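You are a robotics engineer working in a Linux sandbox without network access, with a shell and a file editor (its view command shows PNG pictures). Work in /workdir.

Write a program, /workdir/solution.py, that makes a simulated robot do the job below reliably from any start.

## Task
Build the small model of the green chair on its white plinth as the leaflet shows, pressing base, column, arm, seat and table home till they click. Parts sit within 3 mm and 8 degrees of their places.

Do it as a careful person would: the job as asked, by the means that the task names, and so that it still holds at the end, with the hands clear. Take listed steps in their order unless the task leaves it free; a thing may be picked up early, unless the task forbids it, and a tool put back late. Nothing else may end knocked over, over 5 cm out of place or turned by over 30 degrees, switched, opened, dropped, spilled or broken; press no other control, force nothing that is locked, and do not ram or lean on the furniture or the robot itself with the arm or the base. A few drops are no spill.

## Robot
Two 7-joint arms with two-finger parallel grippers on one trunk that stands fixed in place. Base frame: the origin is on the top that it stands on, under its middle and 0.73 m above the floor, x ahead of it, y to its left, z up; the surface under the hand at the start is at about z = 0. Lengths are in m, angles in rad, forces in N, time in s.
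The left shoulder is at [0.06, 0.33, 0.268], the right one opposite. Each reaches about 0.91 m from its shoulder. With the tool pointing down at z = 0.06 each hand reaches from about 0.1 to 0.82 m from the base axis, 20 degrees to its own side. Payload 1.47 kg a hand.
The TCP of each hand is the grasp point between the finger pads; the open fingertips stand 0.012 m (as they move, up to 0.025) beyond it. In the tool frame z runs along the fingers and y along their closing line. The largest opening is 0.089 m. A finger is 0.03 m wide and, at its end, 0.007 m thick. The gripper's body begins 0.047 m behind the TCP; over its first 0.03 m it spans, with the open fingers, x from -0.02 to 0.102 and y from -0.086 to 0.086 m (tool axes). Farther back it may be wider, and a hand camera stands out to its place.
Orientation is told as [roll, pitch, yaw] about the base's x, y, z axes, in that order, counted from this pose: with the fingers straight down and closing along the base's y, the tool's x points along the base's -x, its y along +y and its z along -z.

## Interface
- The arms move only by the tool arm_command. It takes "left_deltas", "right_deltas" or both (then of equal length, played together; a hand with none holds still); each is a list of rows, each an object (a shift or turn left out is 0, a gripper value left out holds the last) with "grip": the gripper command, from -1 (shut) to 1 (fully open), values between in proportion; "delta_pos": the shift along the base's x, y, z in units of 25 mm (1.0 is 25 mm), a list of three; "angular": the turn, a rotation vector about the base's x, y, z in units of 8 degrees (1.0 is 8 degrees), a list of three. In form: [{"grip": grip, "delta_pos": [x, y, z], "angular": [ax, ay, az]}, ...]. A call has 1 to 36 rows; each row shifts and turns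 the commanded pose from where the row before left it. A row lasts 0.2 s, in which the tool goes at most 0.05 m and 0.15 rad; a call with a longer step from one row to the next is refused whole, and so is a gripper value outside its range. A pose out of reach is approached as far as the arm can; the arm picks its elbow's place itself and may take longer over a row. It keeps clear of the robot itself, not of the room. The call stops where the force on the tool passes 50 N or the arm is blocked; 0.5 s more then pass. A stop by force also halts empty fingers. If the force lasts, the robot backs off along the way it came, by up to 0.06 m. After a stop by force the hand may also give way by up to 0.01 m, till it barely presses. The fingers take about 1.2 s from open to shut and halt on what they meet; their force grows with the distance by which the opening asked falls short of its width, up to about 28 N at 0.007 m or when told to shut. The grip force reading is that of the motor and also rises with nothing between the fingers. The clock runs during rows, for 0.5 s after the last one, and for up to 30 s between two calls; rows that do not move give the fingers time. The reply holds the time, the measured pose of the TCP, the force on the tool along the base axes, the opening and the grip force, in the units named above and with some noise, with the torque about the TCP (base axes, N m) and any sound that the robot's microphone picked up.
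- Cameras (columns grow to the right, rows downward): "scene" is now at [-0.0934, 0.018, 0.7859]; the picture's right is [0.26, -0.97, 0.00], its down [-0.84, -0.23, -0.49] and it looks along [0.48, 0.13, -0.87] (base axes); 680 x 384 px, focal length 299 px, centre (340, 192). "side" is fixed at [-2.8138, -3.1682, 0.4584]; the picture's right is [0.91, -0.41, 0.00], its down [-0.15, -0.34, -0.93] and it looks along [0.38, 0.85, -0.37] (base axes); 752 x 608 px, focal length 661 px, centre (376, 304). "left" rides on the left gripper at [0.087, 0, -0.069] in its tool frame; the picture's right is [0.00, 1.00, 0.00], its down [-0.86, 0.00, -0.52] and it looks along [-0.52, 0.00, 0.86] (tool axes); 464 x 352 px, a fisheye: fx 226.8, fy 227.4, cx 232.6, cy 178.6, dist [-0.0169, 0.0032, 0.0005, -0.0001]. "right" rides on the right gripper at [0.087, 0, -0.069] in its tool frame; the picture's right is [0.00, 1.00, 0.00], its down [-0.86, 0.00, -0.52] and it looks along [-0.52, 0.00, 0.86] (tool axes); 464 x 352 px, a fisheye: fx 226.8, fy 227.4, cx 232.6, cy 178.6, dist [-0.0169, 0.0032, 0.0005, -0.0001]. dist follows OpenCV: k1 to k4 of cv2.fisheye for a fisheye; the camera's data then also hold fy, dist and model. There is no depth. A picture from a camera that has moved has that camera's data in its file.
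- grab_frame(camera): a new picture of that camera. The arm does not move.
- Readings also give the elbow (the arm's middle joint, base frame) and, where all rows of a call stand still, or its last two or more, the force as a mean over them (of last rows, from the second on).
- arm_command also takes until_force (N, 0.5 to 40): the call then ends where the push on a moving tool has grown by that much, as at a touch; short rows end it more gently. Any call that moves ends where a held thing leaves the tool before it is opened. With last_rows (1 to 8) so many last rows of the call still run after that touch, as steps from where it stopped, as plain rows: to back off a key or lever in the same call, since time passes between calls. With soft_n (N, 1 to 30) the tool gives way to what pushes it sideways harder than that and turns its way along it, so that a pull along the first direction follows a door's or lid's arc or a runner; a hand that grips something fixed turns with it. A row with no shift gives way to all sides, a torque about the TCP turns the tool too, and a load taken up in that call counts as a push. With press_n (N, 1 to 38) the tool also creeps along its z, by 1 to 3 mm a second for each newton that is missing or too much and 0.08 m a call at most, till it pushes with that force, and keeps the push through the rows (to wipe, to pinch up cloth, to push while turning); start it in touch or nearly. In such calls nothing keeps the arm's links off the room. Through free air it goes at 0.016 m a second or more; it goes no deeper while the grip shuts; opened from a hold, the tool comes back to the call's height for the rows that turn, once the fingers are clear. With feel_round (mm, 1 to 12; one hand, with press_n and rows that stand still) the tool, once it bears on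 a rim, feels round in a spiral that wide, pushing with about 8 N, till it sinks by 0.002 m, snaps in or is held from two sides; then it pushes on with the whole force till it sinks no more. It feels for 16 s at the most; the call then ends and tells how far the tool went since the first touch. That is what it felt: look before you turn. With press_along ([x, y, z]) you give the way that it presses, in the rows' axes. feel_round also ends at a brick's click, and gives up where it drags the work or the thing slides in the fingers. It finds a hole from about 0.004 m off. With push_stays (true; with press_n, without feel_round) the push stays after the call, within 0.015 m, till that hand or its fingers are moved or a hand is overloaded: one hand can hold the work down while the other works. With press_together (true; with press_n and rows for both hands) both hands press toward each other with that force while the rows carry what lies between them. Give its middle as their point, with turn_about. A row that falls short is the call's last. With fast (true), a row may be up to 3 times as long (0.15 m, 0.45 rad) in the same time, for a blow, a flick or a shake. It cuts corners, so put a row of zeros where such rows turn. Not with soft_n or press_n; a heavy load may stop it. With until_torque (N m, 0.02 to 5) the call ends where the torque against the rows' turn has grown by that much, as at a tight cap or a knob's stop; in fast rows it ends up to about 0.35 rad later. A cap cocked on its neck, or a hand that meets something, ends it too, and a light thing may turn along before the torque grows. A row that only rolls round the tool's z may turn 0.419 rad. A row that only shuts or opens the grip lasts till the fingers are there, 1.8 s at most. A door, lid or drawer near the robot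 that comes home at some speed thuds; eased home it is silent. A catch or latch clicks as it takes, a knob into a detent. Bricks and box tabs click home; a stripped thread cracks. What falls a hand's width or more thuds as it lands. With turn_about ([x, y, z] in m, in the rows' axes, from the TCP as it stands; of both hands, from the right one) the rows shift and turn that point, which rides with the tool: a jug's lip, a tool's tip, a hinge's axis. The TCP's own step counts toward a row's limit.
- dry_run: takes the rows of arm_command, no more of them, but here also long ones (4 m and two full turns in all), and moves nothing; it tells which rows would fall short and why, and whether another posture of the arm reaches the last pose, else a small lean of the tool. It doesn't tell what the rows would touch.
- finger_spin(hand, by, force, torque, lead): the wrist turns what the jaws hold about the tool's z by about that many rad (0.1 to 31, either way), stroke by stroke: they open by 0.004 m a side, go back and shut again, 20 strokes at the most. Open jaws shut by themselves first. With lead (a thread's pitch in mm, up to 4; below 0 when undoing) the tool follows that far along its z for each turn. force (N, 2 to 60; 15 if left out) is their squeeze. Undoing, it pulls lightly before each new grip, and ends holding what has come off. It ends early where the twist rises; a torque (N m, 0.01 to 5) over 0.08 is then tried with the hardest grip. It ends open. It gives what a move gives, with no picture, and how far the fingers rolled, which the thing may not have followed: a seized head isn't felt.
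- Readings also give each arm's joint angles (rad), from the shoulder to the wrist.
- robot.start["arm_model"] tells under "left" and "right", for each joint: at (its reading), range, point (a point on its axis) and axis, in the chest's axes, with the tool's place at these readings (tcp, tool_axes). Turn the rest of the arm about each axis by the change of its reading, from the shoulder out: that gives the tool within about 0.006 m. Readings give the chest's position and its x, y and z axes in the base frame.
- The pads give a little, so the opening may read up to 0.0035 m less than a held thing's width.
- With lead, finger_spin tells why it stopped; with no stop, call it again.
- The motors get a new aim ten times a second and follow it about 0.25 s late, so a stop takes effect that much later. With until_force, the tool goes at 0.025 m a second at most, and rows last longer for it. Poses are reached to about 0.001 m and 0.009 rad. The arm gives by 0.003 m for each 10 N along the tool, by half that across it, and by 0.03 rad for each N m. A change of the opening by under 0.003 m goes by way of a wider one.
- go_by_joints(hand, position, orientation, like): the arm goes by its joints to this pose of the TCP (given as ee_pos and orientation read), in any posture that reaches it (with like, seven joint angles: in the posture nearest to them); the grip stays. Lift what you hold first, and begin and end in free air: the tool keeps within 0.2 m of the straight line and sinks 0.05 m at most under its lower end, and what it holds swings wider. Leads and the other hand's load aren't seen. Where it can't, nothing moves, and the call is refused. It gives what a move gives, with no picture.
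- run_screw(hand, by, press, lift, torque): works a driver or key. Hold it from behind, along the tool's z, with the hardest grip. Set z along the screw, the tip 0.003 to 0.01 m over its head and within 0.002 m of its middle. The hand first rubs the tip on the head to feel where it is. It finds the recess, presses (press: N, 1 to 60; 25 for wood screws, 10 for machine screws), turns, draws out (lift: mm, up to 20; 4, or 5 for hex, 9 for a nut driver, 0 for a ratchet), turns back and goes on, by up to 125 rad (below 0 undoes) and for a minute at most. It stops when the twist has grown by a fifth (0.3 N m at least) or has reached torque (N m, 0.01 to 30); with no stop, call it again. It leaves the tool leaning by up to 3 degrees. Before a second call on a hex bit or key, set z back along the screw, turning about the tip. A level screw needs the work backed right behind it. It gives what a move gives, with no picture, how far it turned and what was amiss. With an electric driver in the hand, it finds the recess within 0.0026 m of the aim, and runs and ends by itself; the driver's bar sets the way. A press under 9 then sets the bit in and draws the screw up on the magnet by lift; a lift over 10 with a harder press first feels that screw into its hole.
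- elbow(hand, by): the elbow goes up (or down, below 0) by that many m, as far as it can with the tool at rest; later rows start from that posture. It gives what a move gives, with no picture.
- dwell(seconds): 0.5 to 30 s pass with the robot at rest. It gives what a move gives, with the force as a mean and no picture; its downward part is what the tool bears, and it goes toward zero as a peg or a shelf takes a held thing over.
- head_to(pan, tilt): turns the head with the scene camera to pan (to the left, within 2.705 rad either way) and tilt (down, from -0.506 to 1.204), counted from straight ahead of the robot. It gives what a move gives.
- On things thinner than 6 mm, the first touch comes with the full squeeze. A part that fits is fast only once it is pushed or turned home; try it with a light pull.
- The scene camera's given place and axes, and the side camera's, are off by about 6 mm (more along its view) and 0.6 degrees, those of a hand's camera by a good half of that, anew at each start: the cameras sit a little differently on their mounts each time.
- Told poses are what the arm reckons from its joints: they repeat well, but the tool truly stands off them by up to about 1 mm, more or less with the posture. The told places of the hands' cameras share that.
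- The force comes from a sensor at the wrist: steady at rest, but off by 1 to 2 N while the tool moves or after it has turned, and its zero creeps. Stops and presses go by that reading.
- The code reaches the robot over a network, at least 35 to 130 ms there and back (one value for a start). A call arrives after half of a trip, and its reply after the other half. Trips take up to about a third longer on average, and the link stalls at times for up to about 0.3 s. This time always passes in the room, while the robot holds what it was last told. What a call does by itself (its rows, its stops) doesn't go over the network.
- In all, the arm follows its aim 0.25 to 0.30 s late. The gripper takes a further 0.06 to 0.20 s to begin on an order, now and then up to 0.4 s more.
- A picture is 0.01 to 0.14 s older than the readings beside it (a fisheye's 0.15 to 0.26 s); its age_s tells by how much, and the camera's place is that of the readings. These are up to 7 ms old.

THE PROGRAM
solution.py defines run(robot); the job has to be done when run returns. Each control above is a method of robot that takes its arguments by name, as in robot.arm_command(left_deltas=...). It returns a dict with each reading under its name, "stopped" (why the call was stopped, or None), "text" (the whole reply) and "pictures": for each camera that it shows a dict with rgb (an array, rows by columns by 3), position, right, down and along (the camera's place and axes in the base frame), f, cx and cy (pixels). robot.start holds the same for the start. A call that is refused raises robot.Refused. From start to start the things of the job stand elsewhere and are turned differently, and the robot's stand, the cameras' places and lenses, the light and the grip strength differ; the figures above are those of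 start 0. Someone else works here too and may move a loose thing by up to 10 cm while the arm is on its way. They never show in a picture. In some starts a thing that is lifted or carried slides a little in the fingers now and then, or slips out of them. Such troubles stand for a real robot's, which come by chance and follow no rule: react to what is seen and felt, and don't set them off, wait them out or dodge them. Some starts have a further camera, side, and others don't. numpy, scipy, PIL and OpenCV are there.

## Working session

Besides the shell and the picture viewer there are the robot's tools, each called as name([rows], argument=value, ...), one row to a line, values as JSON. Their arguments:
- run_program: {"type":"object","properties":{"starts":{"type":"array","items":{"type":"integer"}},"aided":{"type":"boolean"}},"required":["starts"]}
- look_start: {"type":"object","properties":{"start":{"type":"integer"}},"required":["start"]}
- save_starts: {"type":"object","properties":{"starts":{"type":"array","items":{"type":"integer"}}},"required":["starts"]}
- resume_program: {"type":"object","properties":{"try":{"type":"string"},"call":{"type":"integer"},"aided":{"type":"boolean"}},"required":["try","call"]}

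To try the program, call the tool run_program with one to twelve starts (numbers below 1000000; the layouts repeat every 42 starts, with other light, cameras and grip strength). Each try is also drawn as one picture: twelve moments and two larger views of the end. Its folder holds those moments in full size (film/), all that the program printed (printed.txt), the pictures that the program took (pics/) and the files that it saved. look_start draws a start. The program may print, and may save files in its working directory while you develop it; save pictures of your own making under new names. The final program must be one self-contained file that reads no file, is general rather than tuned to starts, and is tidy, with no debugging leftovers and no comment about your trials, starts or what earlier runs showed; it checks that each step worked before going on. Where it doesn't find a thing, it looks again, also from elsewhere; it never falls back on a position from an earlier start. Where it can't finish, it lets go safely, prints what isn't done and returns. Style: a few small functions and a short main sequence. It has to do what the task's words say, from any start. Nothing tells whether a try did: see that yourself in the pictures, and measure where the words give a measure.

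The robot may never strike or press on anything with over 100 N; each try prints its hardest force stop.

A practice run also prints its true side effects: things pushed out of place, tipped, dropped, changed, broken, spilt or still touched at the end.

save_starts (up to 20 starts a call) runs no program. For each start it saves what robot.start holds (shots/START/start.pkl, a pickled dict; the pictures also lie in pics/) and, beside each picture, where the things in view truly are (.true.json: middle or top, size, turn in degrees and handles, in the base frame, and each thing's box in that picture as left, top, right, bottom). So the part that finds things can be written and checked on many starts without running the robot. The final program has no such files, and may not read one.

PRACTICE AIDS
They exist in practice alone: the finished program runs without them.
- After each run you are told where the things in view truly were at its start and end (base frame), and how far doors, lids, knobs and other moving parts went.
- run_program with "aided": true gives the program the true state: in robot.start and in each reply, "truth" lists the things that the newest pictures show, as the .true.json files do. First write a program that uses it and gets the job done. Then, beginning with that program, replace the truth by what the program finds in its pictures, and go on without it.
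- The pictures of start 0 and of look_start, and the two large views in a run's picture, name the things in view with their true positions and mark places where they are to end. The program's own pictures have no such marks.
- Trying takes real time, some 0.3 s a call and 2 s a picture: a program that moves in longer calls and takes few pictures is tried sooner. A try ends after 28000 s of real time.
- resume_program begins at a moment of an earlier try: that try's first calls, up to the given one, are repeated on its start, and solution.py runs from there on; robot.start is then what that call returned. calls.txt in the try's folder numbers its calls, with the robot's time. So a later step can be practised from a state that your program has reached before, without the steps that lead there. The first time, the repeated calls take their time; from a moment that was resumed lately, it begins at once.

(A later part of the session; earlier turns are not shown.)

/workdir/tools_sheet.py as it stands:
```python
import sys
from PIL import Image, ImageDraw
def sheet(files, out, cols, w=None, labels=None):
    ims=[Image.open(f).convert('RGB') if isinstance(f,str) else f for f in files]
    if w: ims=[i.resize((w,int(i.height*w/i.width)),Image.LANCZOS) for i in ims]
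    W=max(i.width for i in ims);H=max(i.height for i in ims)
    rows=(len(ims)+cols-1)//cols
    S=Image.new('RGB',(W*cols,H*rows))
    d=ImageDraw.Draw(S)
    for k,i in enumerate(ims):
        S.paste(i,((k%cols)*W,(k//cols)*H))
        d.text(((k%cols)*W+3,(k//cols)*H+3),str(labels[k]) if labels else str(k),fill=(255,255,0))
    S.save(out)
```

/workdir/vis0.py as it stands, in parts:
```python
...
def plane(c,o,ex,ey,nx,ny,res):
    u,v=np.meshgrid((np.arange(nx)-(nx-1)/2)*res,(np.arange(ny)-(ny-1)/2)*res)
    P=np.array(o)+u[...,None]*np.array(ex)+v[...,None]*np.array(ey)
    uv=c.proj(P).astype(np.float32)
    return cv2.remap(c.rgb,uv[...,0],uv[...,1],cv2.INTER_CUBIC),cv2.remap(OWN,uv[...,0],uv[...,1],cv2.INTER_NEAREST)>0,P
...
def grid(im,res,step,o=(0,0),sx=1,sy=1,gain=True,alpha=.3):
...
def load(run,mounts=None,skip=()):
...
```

```bash
cd /workdir; mkdir -p src; cat > src/a_geom.py <<'E'
import itertools

import cv2
import numpy as np
from scipy import ndimage
from scipy.optimize import least_squares
from scipy.spatial import ConvexHull, cKDTree
from scipy.spatial.transform import Rotation

MM = 1e-3
DEG = np.pi / 180
X, Y, Z = np.eye(3)
HANDS = ("left", "right")
OTHER = {"left": "right", "right": "left"}


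class Failed(Exception):
    """A step did not work out."""


# ---------------------------------------------------------------- poses (4 x 4 matrices)

def shift(*xyz):
    pose = np.eye(4)
    pose[:3, 3] = np.ravel(xyz)
    return pose


def turn(vector):
    pose = np.eye(4)
    pose[:3, :3] = cv2.Rodrigues(np.asarray(vector, float))[0]
    return pose


def inv(pose):
    return np.linalg.inv(pose)


def apply(pose, points):
    return points @ np.swapaxes(pose[..., :3, :3], -1, -2) + pose[..., None, :3, 3]


def norm(vectors):
    return np.linalg.norm(vectors, axis=-1)


def unit(vectors):
    return vectors / (norm(vectors)[..., None] + 1e-12)


def dot(a, b):
    return (a * b).sum(-1)


def rotvec(pose):
    return Rotation.from_matrix(pose[..., :3, :3]).as_rotvec()


def tool_pose(place, along, closing):
    """Tool at a place, with its fingers along one direction and closing along another."""
    pose = shift(place)
    z = unit(np.asarray(along, float))
    y = unit(closing - z * dot(z, np.asarray(closing, float)))
    pose[:3, :3] = np.column_stack([np.cross(y, z), y, z])
    return pose


def pointing_down(place, yaw, pitch=0.0):
    return shift(place) @ turn(Z * yaw) @ turn(Y * (np.pi + pitch))


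E
cat > src/b_arm.py <<'E'
# ---------------------------------------------------------------- arm kinematics

class Arm:
    """Kinematics of one 7-joint arm: spherical shoulder, offset elbow and offset wrist."""

    def __init__(self, model, chest):
        self.axes = unit(np.array(model["axis"]))
        self.points = np.array(model["point"]) + chest
        self.tool = shift(model["tcp"] + chest)
        self.tool[:3, :3] = np.array(model["tool_axes"]).T
        self.limits = np.array(model["range"])
        links = self.links(-np.array(model["at"]))
        self.points = np.array([apply(link, p[None])[0] for link, p in zip(links, self.points)])
        self.axes = np.round([link[:3, :3] @ axis for link, axis in zip(links, self.axes)])
        self.tool = links[6] @ self.tool
        self.tool[:3, :3] = np.round(self.tool[:3, :3])

    def links(self, joints):
        """Displacement of each link from the zero posture, shape (..., 7, 4, 4)."""
        joints = np.asarray(joints)
        links = np.zeros(joints.shape + (4, 4))
        turns = Rotation.from_rotvec((joints[..., None] * self.axes).reshape(-1, 3)).as_matrix()
        links[..., :3, :3] = turns.reshape(joints.shape + (3, 3))
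        links[..., :3, 3] = self.points - (links[..., :3, :3] @ self.points[..., None])[..., 0]
        links[..., 3, 3] = 1
        for k in range(1, 7):
            links[..., k, :, :] = links[..., k - 1, :, :] @ links[..., k, :, :]
        return links

    def pose(self, joints):
        return self.links(joints)[..., 6, :, :] @ self.tool

    def postures(self, pose, margin=0.12):
        """Elbow-up postures that reach a pose, one for each sampled angle of the last joint."""
        shoulder, elbow, wrist, flange = self.points[[0, 3, 5, 6]]
        upper, lower = elbow - shoulder, wrist - elbow
        sign = self.axes.sum(1)
        q7 = np.linspace(*self.limits[6], 141)
        last = pose @ inv(self.tool)
        r6 = last[:3, :3] @ Rotation.from_rotvec(-q7[:, None] * self.axes[6]).as_matrix()
        reach = apply(last, flange[None]) + r6 @ (wrist - flange) - shoulder
        bend = (dot(reach, reach) - upper @ upper - lower @ lower) / (2 * norm(upper) * norm(lower))
        q4 = np.arccos(np.clip(bend, -1, 1)) + np.arctan2(upper[0], upper[2]) - np.arctan2(lower[0], lower[2])
        r4 = Rotation.from_rotvec(q4[:, None] * Y).as_matrix()
        line, aim = unit(upper + r4 @ lower), unit(reach)
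        across, axis6 = np.cross(line, Y), r6[:, :, 1]
        side = axis6 - aim * dot(aim, axis6)[:, None]
        cos = -dot(r4[:, :, 2], line) * dot(aim, axis6) / (dot(r4[:, :, 2], across) * norm(side) + 1e-12)
        up = np.cross(aim, unit(side))
        swivel = cos[:, None] * unit(side) + (np.sqrt(np.clip(1 - cos ** 2, 0, 1)) * np.sign(up[:, 2]))[:, None] * up
        swivel = unit(swivel)
        r3 = np.stack([aim, np.cross(swivel, aim), swivel], 2) @ np.stack([line, 0 * line + Y, across], 1)
        rest = np.swapaxes(r3 @ r4, 1, 2) @ r6
        q5, q6 = np.arctan2(-rest[:, 0, 1], rest[:, 1, 1]), np.arctan2(-rest[:, 2, 0], rest[:, 2, 2])
        found = []
        for s in (1, -1):
            q1, q3 = np.arctan2(s * r3[:, 1, 2], s * r3[:, 0, 2]), np.arctan2(s * r3[:, 2, 1], -s * r3[:, 2, 0])
            q2 = s * np.arccos(np.clip(r3[:, 2, 2], -1, 1))
            joints = np.column_stack([q1, q2, q3, q4, q5, q6, q7 * sign[6]]) * sign
            inside = ((joints > self.limits[:, 0] + margin) & (joints < self.limits[:, 1] - margin)).all(1)
            found.append(joints[inside & (abs(bend) < 1) & (abs(cos) < 1) & (abs(q3) < 1.9)])
        return np.concatenate(found)


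E
cat src/a_geom.py src/b_arm.py > tmp/k.py; cd tmp; python3 -c "
from k import *
import pickle,time
S=pickle.load(open('../runs/006_start0/shots.pkl','rb'))
st=pickle.load(open('../shots/0/start.pkl','rb'))
A={h:Arm(st['arm_model'][h],np.array(st['chest position'])) for h in HANDS}
for s in S[::5]:
    h=s['hand'];q=np.array(s['read'][h+'_joint angles']);T=A[h].pose(q)
    t=time.time();Q=A[h].postures(T);t=time.time()-t
    if len(Q): print(len(Q),abs(A[h].pose(Q)-T).max().round(5),q,Q[norm(Q-q).argmin()].round(2),round(t*1e3,1),((T[:3,3]-s['read'][h+'_ee_pos'])*1e3).round(1))
"
```

```text
65 8e-05 [ 0.691  0.271  0.302  1.925 -0.098  0.96  -2.103] [ 0.66  0.27  0.34  1.92 -0.11  0.96 -2.09] 3.0 [ 0.5 -0.2 -0.1]
84 8e-05 [ 1.121  0.199 -0.202  2.295 -0.045  0.305  0.187] [ 1.15  0.2  -0.23  2.3  -0.03  0.3   0.17] 1.5 [-0.   0.9  0.6]
79 8e-05 [ 1.178  0.218 -0.384  2.253  0.674  0.522  1.819] [ 1.12  0.21 -0.33  2.26  0.65  0.51  1.83] 0.9 [ 0.7 -0.1  0.6]
75 7e-05 [ 1.318  0.332 -0.279  2.108  0.138  0.717  0.948] [ 1.29  0.33 -0.25  2.11  0.12  0.72  0.96] 2.9 [ 0.2  0.3 -0.1]
114 8e-05 [ 0.848  0.161 -0.642  2.306  0.55   0.899 -2.278] [ 0.79  0.15 -0.58  2.31  0.54  0.89 -2.27] 1.0 [0.5 0.6 0.2]
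54 5e-05 [ 1.97  -1.984 -1.108  3.163 -1.569  2.11   1.778] [-0.37 -0.97  0.91  2.89 -2.23 -0.7   2.92] 1.7 [ 0.6 -0.5  0.2]
124 8e-05 [ 2.297 -1.389 -1.278  2.653 -1.23   1.539  0.262] [ 2.3  -1.39 -1.28  2.65 -1.23  1.54  0.26] 4.7 [ 0.2 -0.1  0.1]
83 7e-05 [ 2.203  0.129 -0.799  2.133  0.073  1.084  2.932] [ 2.25  0.14 -0.85  2.13  0.08  1.08  2.92] 0.9 [-0.3  0.1  0.3]
127 0.00012 [-0.7   -0.541  0.469  2.587  0.267  1.065  2.196] [-0.73 -0.55  0.49  2.59  0.28  1.07  2.18] 0.8 [-0.1 -0.  -0.1]
110 0.00017 [ 0.122 -0.337 -0.368  2.433  0.199  1.107 -1.906] [ 0.08 -0.33 -0.33  2.43  0.22  1.11 -1.92] 0.7 [0.3 0.3 0.3]
```

```bash
cd /workdir; cat > lib1.py <<'E'
import pickle, time
CAM=shift(0.0866,0,-0.069); CAM[:3,:3]=np.array([[0,1,0],[-0.8557,0,-0.5175],[-0.5175,0,0.8557]]).T
def look_pose(c,d,dist,up=Z):
    d=unit(np.array(d,float)); right=unit(np.cross(d,up)); T=shift(np.array(c)-d*dist); T[:3,:3]=np.column_stack([right,np.cross(d,right),d])
    return T@inv(CAM)
class Bot:
    def __init__(s,robot):
        s.r=robot; s.last=robot.start; s.shots=[]
        st=robot.start if 'arm_model' in robot.start else pickle.load(open('/workdir/shots/0/start.pkl','rb'))
        s.A={h:Arm(st['arm_model'][h],np.array(st['chest position'])) for h in HANDS}
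        s.cmd={h:s.pose(h) for h in HANDS}
    def pose(s,h):
        T=shift(s.last[h+'_ee_pos']); T[:3,:3]=Rotation.from_euler('xyz',s.last[h+'_orientation']).as_matrix()@np.diag([-1.,1,-1]); return T
    def q(s,h): return np.array(s.last[h+'_joint angles'])
    def err(s,h,T=None):
        T=s.cmd[h] if T is None else T
        return ((s.pose(h)-T)[:3,3]*1e3).round(1).tolist(),(rotvec(s.pose(h)@inv(T))/DEG).round(2).tolist()
    def go(s,h,T):
        Q=s.A[h].postures(T)
        if not len(Q): print('no posture'); return False
        L=s.A[h].links(Q)
        c=L[:,2,2,1]**2*3+0.1*Q[:,2]**2+0.1*Q[:,4]**2+0.02*((Q-s.q(h))**2).sum(1)
        q=Q[c.argmin()]; t=time.time(); c0=s.last['clock']
        try: s.last=s.r.go_by_joints(hand=h,position=T[:3,3].tolist(),orientation=Rotation.from_matrix(T[:3,:3]@np.diag([-1.,1,-1])).as_euler('xyz').tolist(),like=q.tolist())
        except s.r.Refused as e: print('refused',e); return False
        s.cmd[h]=T
        print('go',h,'dq',(s.q(h)-q).round(2),s.err(h),round(s.last['clock']-c0,1),round(time.time()-t,1),s.last['stopped'])
        return True
    def move(s,h,T,step=0.02,rot=0.1,still=1,grip=None,**kw):
        d=(T-s.cmd[h])[:3,3]; w=rotvec(T@inv(s.cmd[h]))
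        n=max(1,int(np.ceil(max(norm(d)/step,norm(w)/rot))))
        rows=[{'delta_pos':(d/n/0.025).tolist(),'angular':(w/n/(8*DEG)).tolist()} for _ in range(n)]+[{'delta_pos':[0,0,0]}]*still
        if grip is not None: rows[0]['grip']=grip/0.089*2-1
        s.last=s.r.arm_command(**{h+'_deltas':rows},**kw); s.cmd[h]=T
        if s.last['stopped'] or 'press_n' in kw or 'soft_n' in kw: print('stopped',s.last['stopped']); s.cmd[h]=s.pose(h)
        return s.last
    def rel(s,h,d,**kw): return s.move(h,shift(d)@s.cmd[h],**kw)
    def grip(s,h,w):
        s.last=s.r.arm_command(**{h+'_deltas':[{'grip':float(np.clip(w/0.089*2-1,-1,1))}]})
        print('grip',h,w,s.last[h+'_grip_width'],s.last[h+'_grasp_force']); return s.last
    def dwell(s,t=0.5): s.last=s.r.dwell(seconds=t)
    def show(s,h,tag=''):
        L=s.last; extra={k:v for k,v in L.items() if not k.startswith(('left','right','chest','head')) and k not in('pictures','truth','text','stopped','clock')}
        print(tag,h,np.round(np.array(L[h+'_ee_pos'])*1e3,1),'F',L[h+'_contact_force'],'T',L[h+'_torque'],'w',L[h+'_grip_width'],extra)
    def truth(s,name,h='right'):
        r=s.r.grab_frame(camera=h)
        return [(t['centre'],t['yaw'],t['tilt'],t['foot_top_z']) for t in r['truth'] if t['name']=='model '+name]
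    def pic(s,h,tag=''):
        r=s.r.grab_frame(camera=h)
        s.shots.append(dict(hand=h,tag=tag,pic=r['pictures'][h],truth=r.get('truth'),read={k:v for k,v in s.last.items() if k not in('pictures','truth')}))
        return r
    def save(s,name='shots.pkl'): pickle.dump(s.shots,open(name,'wb'))
E
cat > exp.py <<'E'
def run(robot):
    b=Bot(robot)
    b.go('right',pointing_down([.35,-.15,.25],-2.5))
    print(b.last['text'][:300])
    for k in range(4): b.dwell(); print(b.err('right'))
    b.rel('right',[0,0,-.1],still=0); print('move',b.err('right'))
    for k in range(4): b.dwell(); print(b.err('right'))
    b.rel('right',[0,0.1,.1],step=.045,still=0); print('move',b.err('right'))
    for k in range(4): b.dwell(); print(b.err('right'))
    b.go('right',look_pose([.33,.17,.27],[0,1,-.1],.22))
    for yaw in (-180,-90):
        b.go('left',pointing_down([.33,.17,.22],yaw*DEG))
        for w in (.089,.06,.03,.015,0):
            b.grip('left',w); b.dwell(); b.pic('right',f'grip {yaw} {w}'); 
            if yaw==-180: b.pic('left',f'own {w}')
    b.go('right',look_pose([.33,.17,.36],[0,1,-.1],.36))
    for yaw in (-90,-180,-270):
        b.go('left',pointing_down([.33,.17,.22],yaw*DEG)); b.dwell(); b.pic('right',f'arm {yaw}')
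    b.go('left',pointing_down([.42,.33,.22],-180*DEG)); b.dwell(); b.pic('right',f'arm')
    b.go('right',look_pose([.25,.33,.36],[-.6,1,-.3],.56)); b.dwell(); b.pic('right',f'arm')
    b.pic('scene')
    b.save()
E
mk(){ cat src/a_geom.py src/b_arm.py lib1.py exp.py > solution.py; }; mk; echo 'cat src/a_geom.py src/b_arm.py lib1.py exp.py > solution.py' > mkexp.sh
```

```text
(no output)
```

run_program(starts=[0], aided=true)

```text
start 0: the program ran to its end; ended at 63 s after 70 calls; force stops 0; side effects: none; picture: runs/007_start0/film.png
truly, at the start (base frame, m): model castor middle [0.177, 0.325, 0.011], turned -102.0 degrees; model castor middle [0.279, 0.225, 0.011], turned 33.0 degrees; model castor middle [0.163, -0.056, 0.011], turned -21.0 degrees; model castor middle [0.239, 0.105, 0.024], turned 111.0 degrees; model castor middle [0.157, 0.253, 0.011], turned -165.0 degrees; model tablet middle [0.276, -0.086, 0.03], turned -90.0 degrees; model bottle middle [0.224, 0.179, 0.035], turned -9.0 degrees; model sign middle [0.228, -0.086, 0.027], turned -90.0 degrees; model star base middle [0.439, -0.164, 0.022], turned -93.0 degrees; model column middle [0.34, 0.443, 0.051], turned -91.0 degrees; model swing arm middle [0.128, 0.104, 0.043], turned -117.0 degrees; model seat middle [0.445, 0.361, 0.077], turned -91.0 degrees; model table middle [0.272, -0.216, 0.027], turned -90.0 degrees; leaflet middle [0.635, 0.104, 0.133], turned -90.0 degrees; model parts board middle [0.377, 0.372, 0.014], turned -91.0 degrees; castor strip middle [0.239, 0.104, 0.007], turned -90.0 degrees
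truly, at the end (base frame, m): model castor middle [0.177, 0.325, 0.011], turned -102.0 degrees; model castor middle [0.279, 0.225, 0.011], turned 33.0 degrees; model castor middle [0.163, -0.056, 0.011], turned -21.0 degrees; model castor middle [0.239, 0.105, 0.024], turned 111.0 degrees; model castor middle [0.157, 0.253, 0.011], turned -165.0 degrees; model tablet middle [0.276, -0.086, 0.03], turned -90.0 degrees; model bottle middle [0.224, 0.179, 0.035], turned -9.0 degrees; model sign middle [0.228, -0.086, 0.027], turned -90.0 degrees; model star base middle [0.439, -0.164, 0.022], turned -93.0 degrees; model column middle [0.34, 0.443, 0.051], turned -91.0 degrees; model swing arm middle [0.128, 0.104, 0.043], turned -117.0 degrees; model seat middle [0.445, 0.361, 0.077], turned -91.0 degrees; model table middle [0.272, -0.216, 0.027], turned -90.0 degrees; model parts board middle [0.377, 0.372, 0.014], turned -91.0 degrees; model table rest middle [0.274, -0.169, 0.014], turned -90.0 degrees; castor strip middle [0.239, 0.104, 0.007], turned -90.0 degrees
go right dq [-0.01 -0.    0.01  0.    0.01 -0.   -0.  ] ([-0.1, -0.4, -0.3], [0.07, -0.09, -0.17]) 3.4 1.1 None
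clock: 3.4
left_ee_pos: [0.3687, 0.3866, 0.3229]
left_orientation: [0.0, 0.0, 0.0]
left_contact_force: [0.0, 0.4, 0.1]
left_torque: [-0.06, 0.0, 0.0]
left_grip_width: 0.0889
left_grasp_force: 0.1
left_joint angles: [-0.881, -0.67, 0.499, 2.271, 0.302, 1.482, 2.635]
left_elbow: [-0.013, 0.202, 0.5259
([0.1, -0.2, -0.2], [-0.02, -0.16, -0.06])
([0.0, -0.2, -0.2], [-0.02, -0.16, -0.06])
([0.1, -0.2, -0.2], [-0.02, -0.16, -0.06])
([0.1, -0.2, -0.2], [-0.02, -0.16, -0.06])
move ([0.0, -0.1, -0.4], [-0.16, 0.02, -0.06])
([0.1, 0.0, 0.1], [-0.06, -0.11, -0.06])
([0.1, 0.1, 0.1], [-0.06, -0.11, -0.06])
([0.1, 0.1, 0.1], [-0.06, -0.11, -0.06])
([0.1, 0.1, 0.1], [-0.06, -0.11, -0.06])
move ([-0.1, -0.0, 0.1], [-0.07, -0.19, -0.0])
([-0.5, -0.1, 0.0], [-0.06, -0.11, -0.06])
([-0.5, -0.1, 0.0], [-0.06, -0.11, -0.06])
([-0.5, -0.1, 0.0], [-0.06, -0.11, -0.06])
([-0.5, -0.1, 0.0], [-0.06, -0.11, -0.06])
refused it found no way there; nothing moved
go left dq [-0.02 -0.    0.02  0.    0.01 -0.   -0.01] ([-0.1, 0.4, -0.4], [0.06, -0.23, -0.09]) 3.2 1.1 None
grip left 0.089 0.0889 0.1
grip left 0.06 0.0601 0.1
grip left 0.03 0.0299 0.0
grip left 0.015 0.0148 0.0
grip left 0 0.0 22.4
go left dq [-0.06  0.    0.06 -0.    0.03  0.   -0.02] ([0.4, 0.3, -0.6], [0.23, 0.0, 0.1]) 2.7 0.9 None
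grip left 0.089 0.0889 0.0
grip left 0.06 0.0601 0.1
grip left 0.03 0.0299 0.0
grip left 0.015 0.0148 0.0
grip left 0 0.0 23.0
refused it found no way there; nothing moved
go left dq [-0.06 -0.    0.06 -0.    0.03  0.   -0.02] ([0.0, 0.2, 0.5], [0.23, 0.0, 0.1]) 0.9 0.3 None
go left dq [-0.01 -0.    0.01  0.    0.   -0.   -0.01] ([-0.1, 0.1, 0.1], [0.11, -0.11, -0.32]) 2.6 1.0 None
go left dq [-0.08 -0.    0.07 -0.    0.04  0.    0.65] ([0.9, 0.8, 0.2], [0.08, -0.22, 39.6]) 2.7 1.0 stopped (left hand): the arm was blocked (forearm on something outside); the commanded pose is now the measured one
go left dq [ 0.01 -0.   -0.01  0.   -0.   -0.01  0.  ] ([-0.4, -0.4, -0.5], [0.11, -0.23, -0.09]) 2.1 0.8 None
refused it found no way there; nothing moved
```

View /workdir/runs/007_start0/film.png

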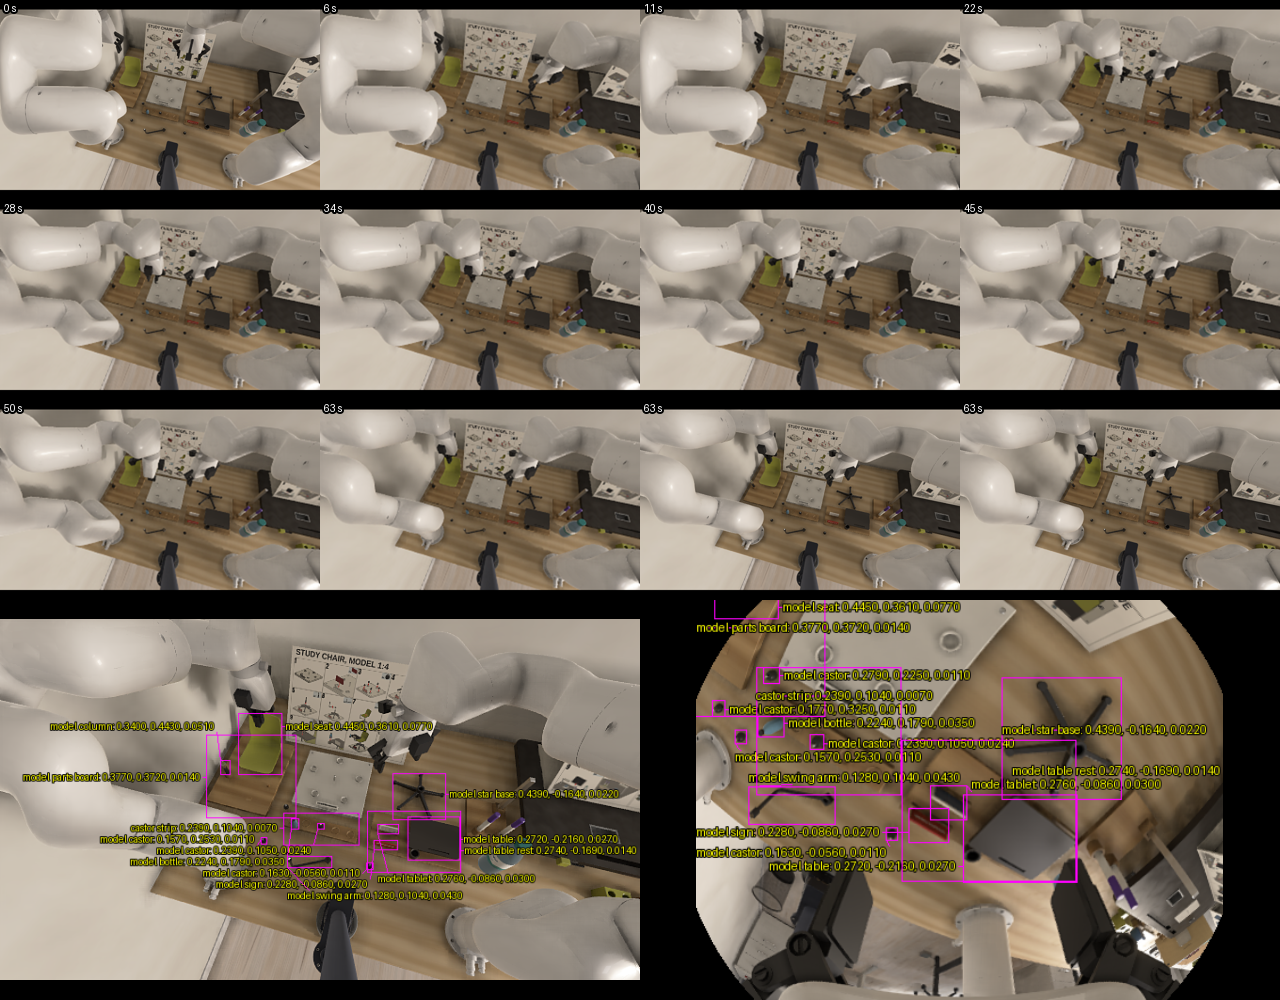

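```bash
cd /workdir; tail -16 runs/007_start0/calls.txt; python3 -c "
import pickle
from tools_sheet import *
S=pickle.load(open('runs/007_start0/shots.pkl','rb'))
for s in S[-6:]: print(s['tag'],s['read']['left_joint angles'],s['read']['left_elbow'],s['read']['left_contact_force'],s['read']['right_contact_force'])
sheet([Image.fromarray(s['pic']['rgb']) for s in S[-5:-2]],'tmp/s.png',3)
"
```

```text
52 49.1 s grab_frame
53 50.0 s go_by_joints
54 51.0 s dwell
55 51.1 s grab_frame
56 53.6 s go_by_joints
57 54.7 s dwell
58 54.7 s grab_frame
59 57.4 s go_by_joints
60 58.5 s dwell
61 58.5 s grab_frame
62 60.6 s go_by_joints
63 61.6 s dwell
64 61.7 s grab_frame
65 62.8 s dwell
66 62.8 s grab_frame
67 62.9 s grab_frame
arm -90 [0.45, -0.536, 0.077, 2.555, 0.04, 1.122, 2.07] [-0.0361, 0.3719, 0.547] [-3.6, -0.2, 1.6] [0.5, -0.6, -0.2]
arm -180 [0.501, -0.536, 0.031, 2.559, 0.016, 1.117, 0.518] [-0.0319, 0.3789, 0.5469] [-5.2, -0.3, 1.7] [0.4, -0.8, -0.2]
arm -270 [0.431, -0.538, 0.091, 2.557, 0.049, 1.119, -0.393] [-0.037, 0.369, 0.5469] [-4.6, 0.0, 2.4] [0.5, -0.5, 0.0]
arm [0.009, -0.365, -0.007, 2.429, -0.005, 1.073, 0.003] [0.0051, 0.3309, 0.5601] [-5.3, 0.1, 2.6] [0.6, -0.7, -0.1]
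arm [0.009, -0.365, -0.007, 2.429, -0.005, 1.073, 0.003] [0.0051, 0.3309, 0.5601] [-5.2, 0.1, 2.6] [0.6, -0.6, 0.0]
 [0.009, -0.365, -0.007, 2.429, -0.005, 1.073, 0.003] [0.0051, 0.3309, 0.5601] [-5.2, 0.1, 2.6] [0.6, -0.6, 0.0]
```

View /workdir/tmp/s.png

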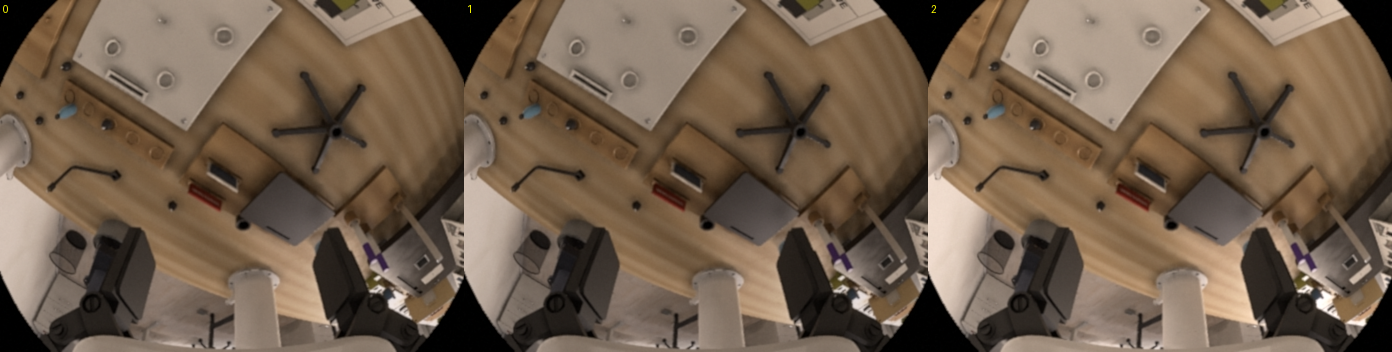

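```bash
cd /workdir; sed -i 's/def look_pose(c,d,dist,up=Z)/def look_pose(c,d,dist,up=-Z)/; s/^        q=Q\[c.argmin()\]/        el=apply(L[:,2],s.A[h].points[3:4])[:,0]; c=c+1000*np.maximum(0,el[:,1]-s.wall+.17)**2*10\n        q=Q[c.argmin()]/; s/s.shots=\[\]$/s.shots=[]; s.wall=.485/' lib1.py
cat > exp.py <<'E'
def run(robot):
    b=Bot(robot)
    b.go('right',pointing_down([.4,-.15,.3],-270*DEG))
    b.go('right',look_pose([.36,.17,.27],[0,1,-.05],.22))
    for yaw in (-90,-180):
        b.go('left',pointing_down([.36,.17,.22],yaw*DEG))
        for w in (.089,.06,.03,.015,0):
            b.grip('left',w); b.dwell(); b.pic('right',f'grip {yaw} {w}'); 
            if yaw==-180: b.pic('left',f'own {w}')
    b.go('right',look_pose([.36,.17,.40],[0,1,-.1],.36))
    b.dwell(); b.pic('right',f'arm')
    b.go('left',pointing_down([.36,.3,.22],-180*DEG)); b.dwell(); b.pic('right',f'arm')
    for d,k in (([-.6,1,-.3],.45),([-1,.7,-.3],.42),([.1,1,-.5],.4),([-1,.5,-.9],.42)):
        b.go('right',look_pose([.2,.33,.42],d,k)); b.dwell(); b.pic('right',f'arm')
    b.show('left'); b.show('right')
    b.save()
E
sh mkexp.sh
```

```text
(no output)
```

run_program(starts=[0], aided=true)

```text
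start 0: the program ran to its end; ended at 50 s after 55 calls; force stops 0; side effects: none; picture: runs/008_start0/film.png
truly, at the start (base frame, m): model castor middle [0.177, 0.325, 0.011], turned -102.0 degrees; model castor middle [0.279, 0.225, 0.011], turned 33.0 degrees; model castor middle [0.163, -0.056, 0.011], turned -21.0 degrees; model castor middle [0.239, 0.105, 0.024], turned 111.0 degrees; model castor middle [0.157, 0.253, 0.011], turned -165.0 degrees; model tablet middle [0.276, -0.086, 0.03], turned -90.0 degrees; model bottle middle [0.224, 0.179, 0.035], turned -9.0 degrees; model sign middle [0.228, -0.086, 0.027], turned -90.0 degrees; model star base middle [0.439, -0.164, 0.022], turned -93.0 degrees; model column middle [0.34, 0.443, 0.051], turned -91.0 degrees; model swing arm middle [0.128, 0.104, 0.043], turned -117.0 degrees; model seat middle [0.445, 0.361, 0.077], turned -91.0 degrees; model table middle [0.272, -0.216, 0.027], turned -90.0 degrees; leaflet middle [0.635, 0.104, 0.133], turned -90.0 degrees; model parts board middle [0.377, 0.372, 0.014], turned -91.0 degrees; castor strip middle [0.239, 0.104, 0.007], turned -90.0 degrees
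truly, at the end (base frame, m): model castor middle [0.177, 0.325, 0.011], turned -102.0 degrees; model castor middle [0.279, 0.225, 0.011], turned 33.0 degrees; model castor middle [0.163, -0.056, 0.011], turned -21.0 degrees; model castor middle [0.239, 0.105, 0.024], turned 111.0 degrees; model castor middle [0.157, 0.253, 0.011], turned -165.0 degrees; model tablet middle [0.276, -0.086, 0.03], turned -90.0 degrees; model bottle middle [0.224, 0.179, 0.035], turned -9.0 degrees; model sign middle [0.228, -0.086, 0.027], turned -90.0 degrees; model star base middle [0.439, -0.164, 0.022], turned -93.0 degrees; model column middle [0.34, 0.443, 0.051], turned -91.0 degrees; model swing arm middle [0.128, 0.104, 0.043], turned -117.0 degrees; model seat middle [0.445, 0.361, 0.077], turned -91.0 degrees; model table middle [0.272, -0.216, 0.027], turned -90.0 degrees; model parts board middle [0.377, 0.372, 0.014], turned -91.0 degrees; castor strip middle [0.239, 0.104, 0.007], turned -90.0 degrees; leaflet middle [0.635, 0.104, 0.133], turned -90.0 degrees
go right dq [-0.04 -0.    0.03  0.    0.01 -0.   -0.01] ([0.0, -0.4, 0.1], [0.11, -0.06, -0.1]) 5.8 2.0 None
go right dq [ 0.01  0.   -0.01 -0.   -0.01 -0.    0.01] ([-0.3, 0.1, -0.3], [-0.05, 0.22, -0.06]) 2.1 1.0 None
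go left dq [-0.    0.    0.01  0.   -0.    0.    0.  ] ([-0.6, 0.0, -0.6], [0.23, -0.0, -0.01]) 1.8 0.7 None
grip left 0.089 0.0889 0.1
grip left 0.06 0.0601 0.0
grip left 0.03 0.0299 0.1
grip left 0.015 0.0148 0.1
grip left 0 0.0 22.6
go left dq [ 0.02  0.   -0.02  0.   -0.01 -0.01  0.01] ([0.4, 0.3, -0.3], [-0.11, -0.11, -0.21]) 2.6 1.1 None
grip left 0.089 0.0889 0.2
grip left 0.06 0.0601 0.1
grip left 0.03 0.0299 0.0
grip left 0.015 0.0148 0.0
grip left 0 0.0 23.2
go right dq [-0. -0.  0.  0.  0. -0. -0.] ([0.1, 0.1, -0.2], [-0.01, -0.07, -0.14]) 1.6 0.7 None
go left dq [-0.   -0.   -0.    0.    0.01 -0.   -0.  ] ([-0.4, 0.8, -0.8], [-0.4, -0.11, 0.09]) 1.2 0.5 None
go right dq [-0.1  -0.    0.11  0.   -0.01 -0.01  0.01] ([-0.1, 0.5, -0.2], [-0.19, 0.08, -0.2]) 2.1 0.8 None
no posture
go right dq [ 0.    0.   -0.   -0.01  0.    0.01  0.  ] ([-0.2, -0.1, 0.3], [-0.17, 0.16, 0.03]) 2.1 0.9 None
no posture
 left [359.8 299.8 220.1] F [-4.9, -0.3, 2.6] T [0.04, -0.74, 0.02] w 0.0 {}
 right [175.5  83.2 586.5] F [0.3, -0.6, -0.1] T [0.06, 0.04, 0.09] w 0.0889 {}
```

```bash
cd /workdir; python3 -c "
from vis0 import *
M=pickle.load(open('tmp/006_start0_mount.pkl','rb'))
C=load('008_start0',M)
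for i,c in enumerate(C): print(i,c.tag,c.s['read']['left_contact_force'],c.s['read']['right_contact_force'])
ims=[grid(plane(C[i],[.36,.17-(.015 if i<5 else 0.0),.275],[1,0,0],[0,0,-1],620,520,.00035)[0],.00035,.01,(0,-.055),1,1,gain=.6) for i in (0,2,4,5,9,13)]
sheet(ims,'tmp/s.png',3)
sheet([Image.fromarray(C[i].rgb) for i in (8,10,12,14)]+[Image.fromarray(C[i].rgb).rotate(180) for i in (15,16,17,19)],'tmp/a.png',4)
"
```

```text
0 grip -90 0.089 [-3.4, -0.1, 1.9] [0.7, -0.5, 0.0]
1 grip -90 0.06 [-3.4, 0.0, 1.9] [0.6, -0.3, 0.2]
2 grip -90 0.03 [-3.7, -0.1, 2.0] [0.7, -0.6, 0.2]
3 grip -90 0.015 [-3.8, -0.1, 2.0] [0.9, -0.5, 0.3]
4 grip -90 0 [-3.6, -0.2, 2.2] [0.6, -0.7, 0.4]
5 grip -180 0.089 [-5.2, -0.5, 2.5] [0.7, -0.4, 0.2]
6 own 0.089 [-5.2, -0.5, 2.5] [0.7, -0.4, 0.2]
7 grip -180 0.06 [-5.2, -0.4, 2.5] [0.6, -0.4, 0.4]
8 own 0.06 [-5.2, -0.4, 2.5] [0.6, -0.4, 0.4]
9 grip -180 0.03 [-5.0, -0.3, 2.4] [0.6, -0.4, 0.2]
10 own 0.03 [-5.0, -0.3, 2.4] [0.6, -0.4, 0.2]
11 grip -180 0.015 [-4.7, -0.6, 2.2] [0.2, -0.5, 0.3]
12 own 0.015 [-4.7, -0.6, 2.2] [0.2, -0.5, 0.3]
13 grip -180 0 [-4.9, -0.5, 2.5] [0.6, -0.5, 0.2]
14 own 0 [-4.9, -0.5, 2.5] [0.6, -0.5, 0.2]
15 arm [-4.7, -0.8, 2.0] [0.5, -0.4, 0.1]
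16 arm [-4.9, -0.5, 2.2] [0.6, -0.5, 0.1]
17 arm [-4.6, -0.6, 2.6] [0.5, -0.8, 0.2]
18 arm [-4.6, -0.6, 2.7] [0.4, -0.7, 0.3]
19 arm [-4.9, -0.2, 2.5] [0.1, -0.6, 0.0]
20 arm [-4.9, -0.3, 2.6] [0.3, -0.6, -0.1]
```

View /workdir/tmp/s.png

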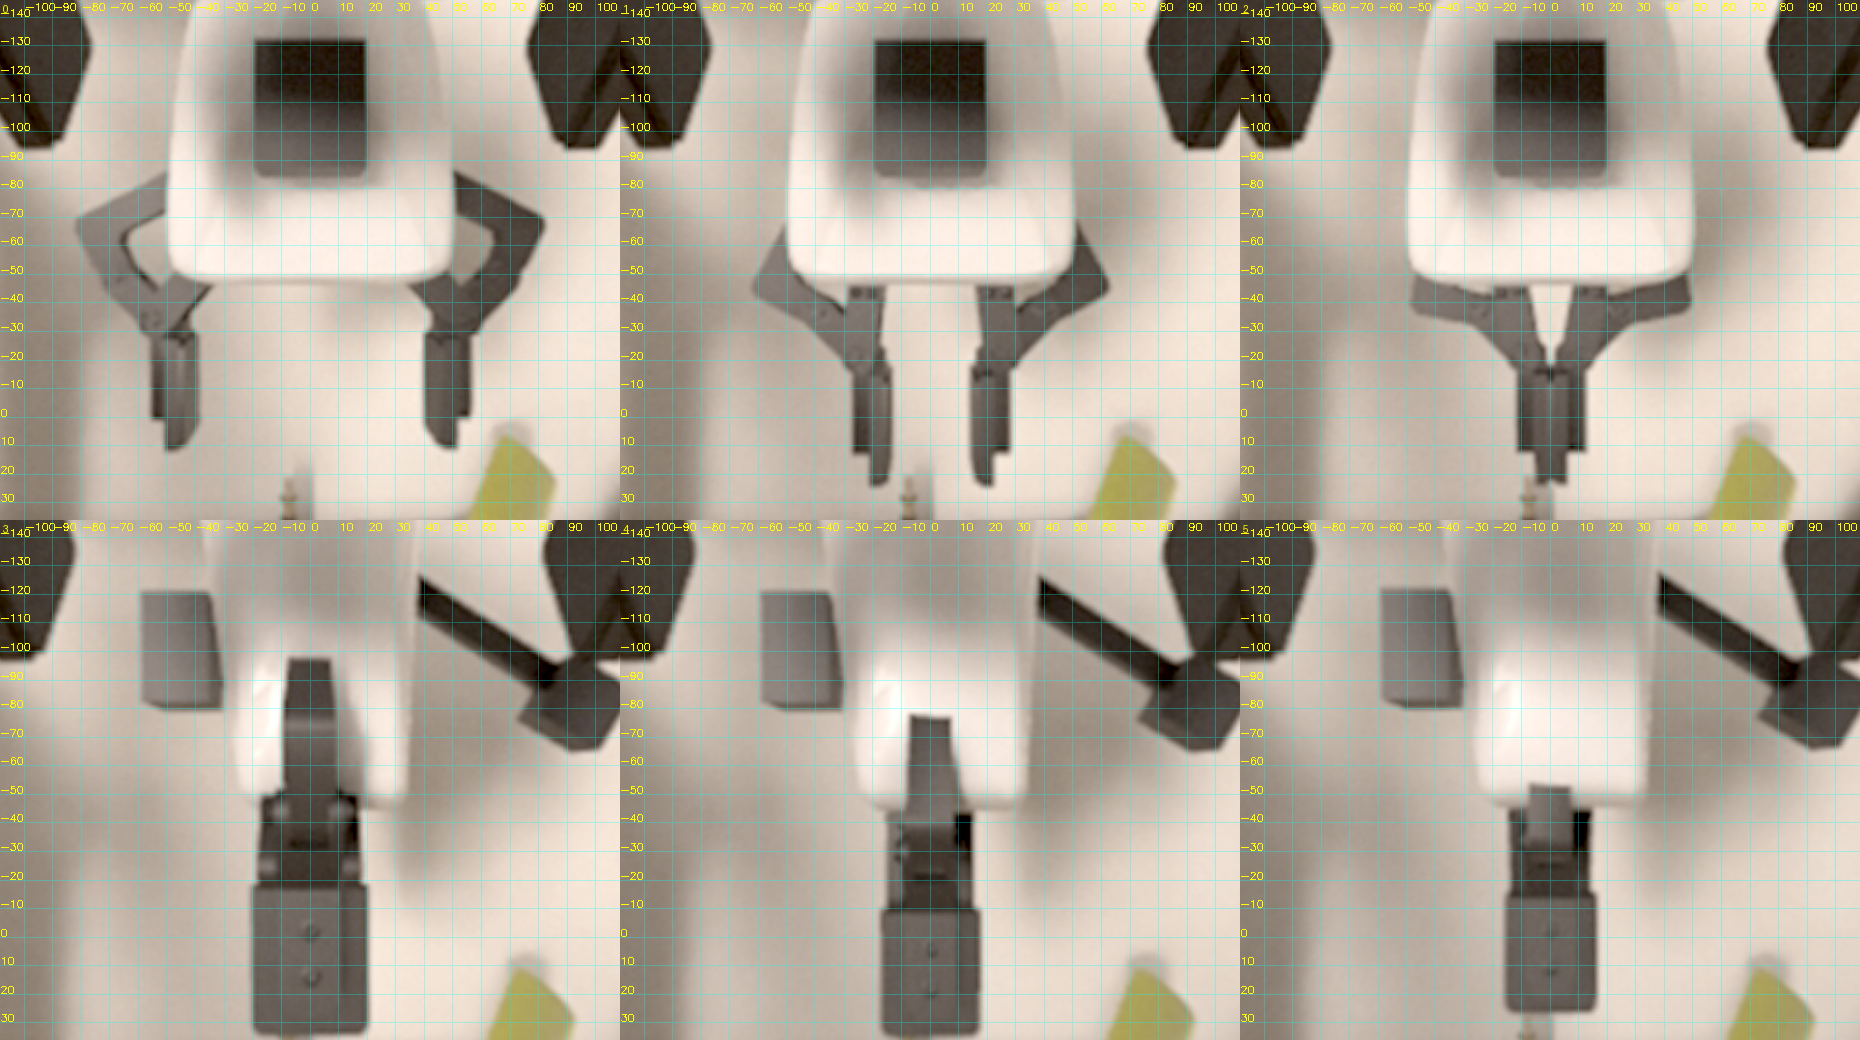

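View /workdir/tmp/a.png

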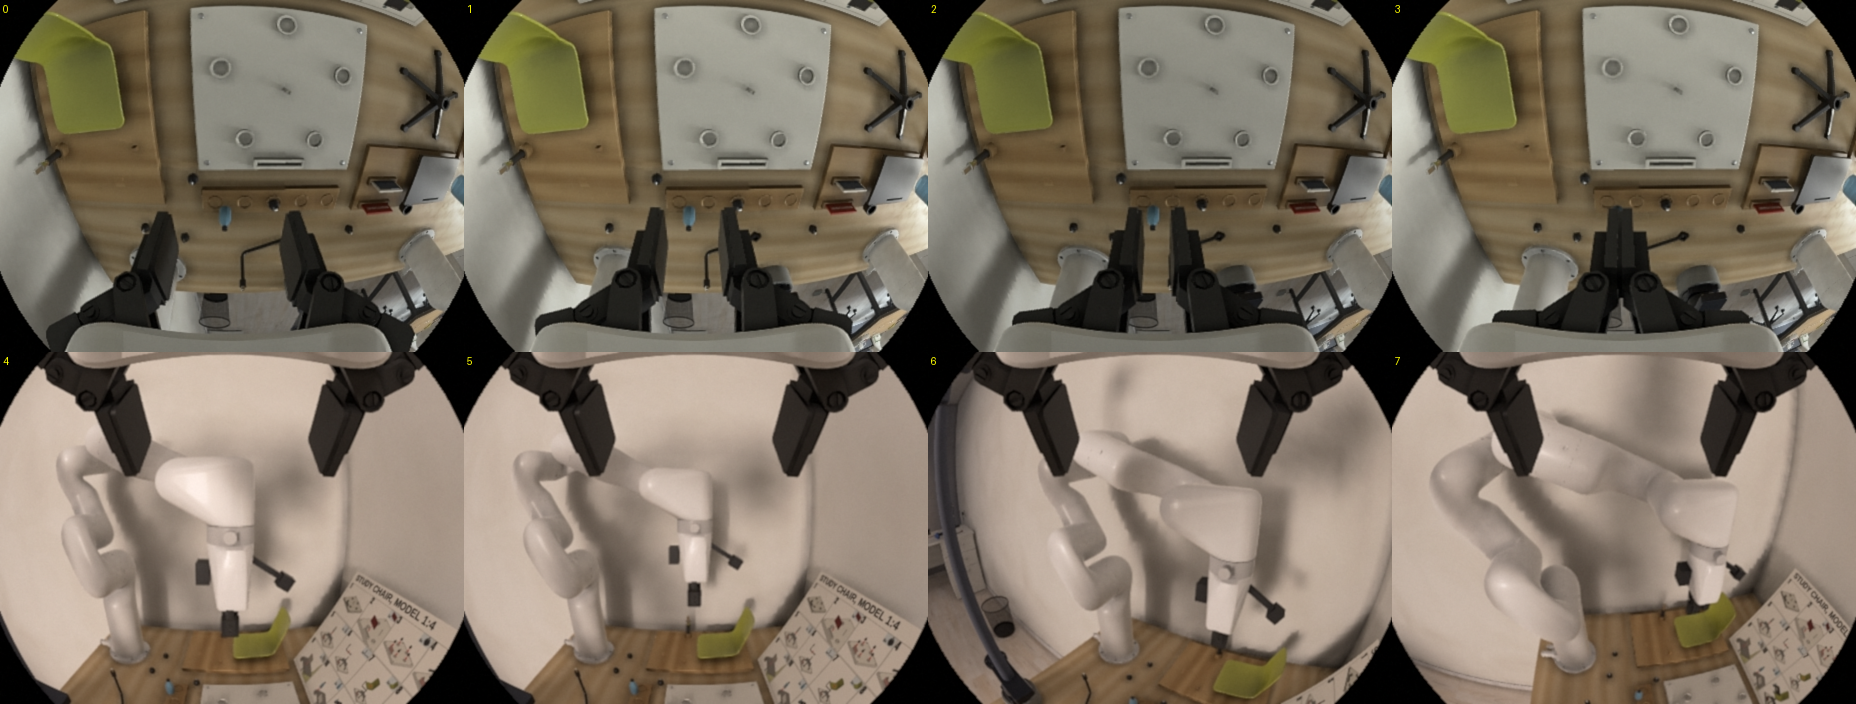

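```bash
cd /workdir
cat >> lib1.py <<'E'
    def exhibit(s,h,tag,yaws,c=(0,0,0),dist=.14,els=(0,),at=(.38,-.0,.22)):
        o=OTHER[h]; sg=-1 if o=='left' else 1
        for el in els:
            s.go(h,pointing_down(at,yaws[0]*DEG))
            s.go(o,look_pose(np.array(at)+c,[0,sg*np.cos(el*DEG),np.sin(el*DEG)],dist))
            for k,y in enumerate(yaws):
                if k: s.go(h,pointing_down(at,y*DEG))
                s.dwell(); s.pic(o,f'{tag} {y} {el}')
            yaws=yaws[::-1]
        s.pic(h,tag+' own')
        s.rel(o,[0,-sg*.06,.03])
        s.park(o)
    def park(s,h): s.go(h,pointing_down([.42,.33,.33],-150*DEG) if h=='left' else pointing_down([.4,-.25,.33],-180*DEG))
    def pick(s,h,T,w,up=.08,sq=0):
        s.go(h,shift(0,0,up)@T); s.grip(h,w); s.move(h,T); s.grip(h,sq); s.rel(h,[0,0,up])
PIN=np.array([.410,.104,0])
CUPS=[PIN+.081*np.array([np.cos(a),np.sin(a),0]) for a in np.arange(5)*72*DEG]
E
cat > exp.py <<'E'
def run(robot):
    b=Bot(robot); h='right'
    b.park('left')
    b.pick(h,pointing_down([.228,-.086,.054],-90*DEG),.025)
    b.go(h,pointing_down([.31,.104,.10],-90*DEG)); b.pic(h,'sign own')
    b.rel(h,[0,0,-.03]); b.show(h); b.rel(h,[0,0,-.02],step=.002,until_force=3); b.show(h)
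    b.grip(h,.02); b.rel(h,[0,0,.08]); print(b.truth('sign'))
    for k,(c,yaw) in enumerate([([.163,-.056,0],-90),([.239,.105,.0125],-180),([.279,.225+.002,0],-135),([.157,.253,0],-180),([.177,.325,0],-180)]):
        if k==3: b.go('left',pointing_down([.58,.33,.45],-150*DEG))
        T=pointing_down(np.array(c)+[0,0,.0305],yaw*DEG)
        if not b.go(h,shift(0,0,.12)@T): continue
        b.grip(h,.03); b.move(h,T); print(b.err(h,T)); b.pic(h,'castor pre'); b.grip(h,0); b.rel(h,[0,0,.12]); b.pic(h,'castor own')
        b.go(h,pointing_down(CUPS[k]+[0,0,.11],-180*DEG))
        b.rel(h,[0,0,-.055]); print(b.truth('castor')); b.show(h); b.rel(h,[0,0,-.02],step=.002,until_force=3); b.show(h)
        b.grip(h,.026); b.rel(h,[0,0,.08])
    print(b.truth('castor'))
    b.save()
E
sh mkexp.sh
```

```text
(no output)
```

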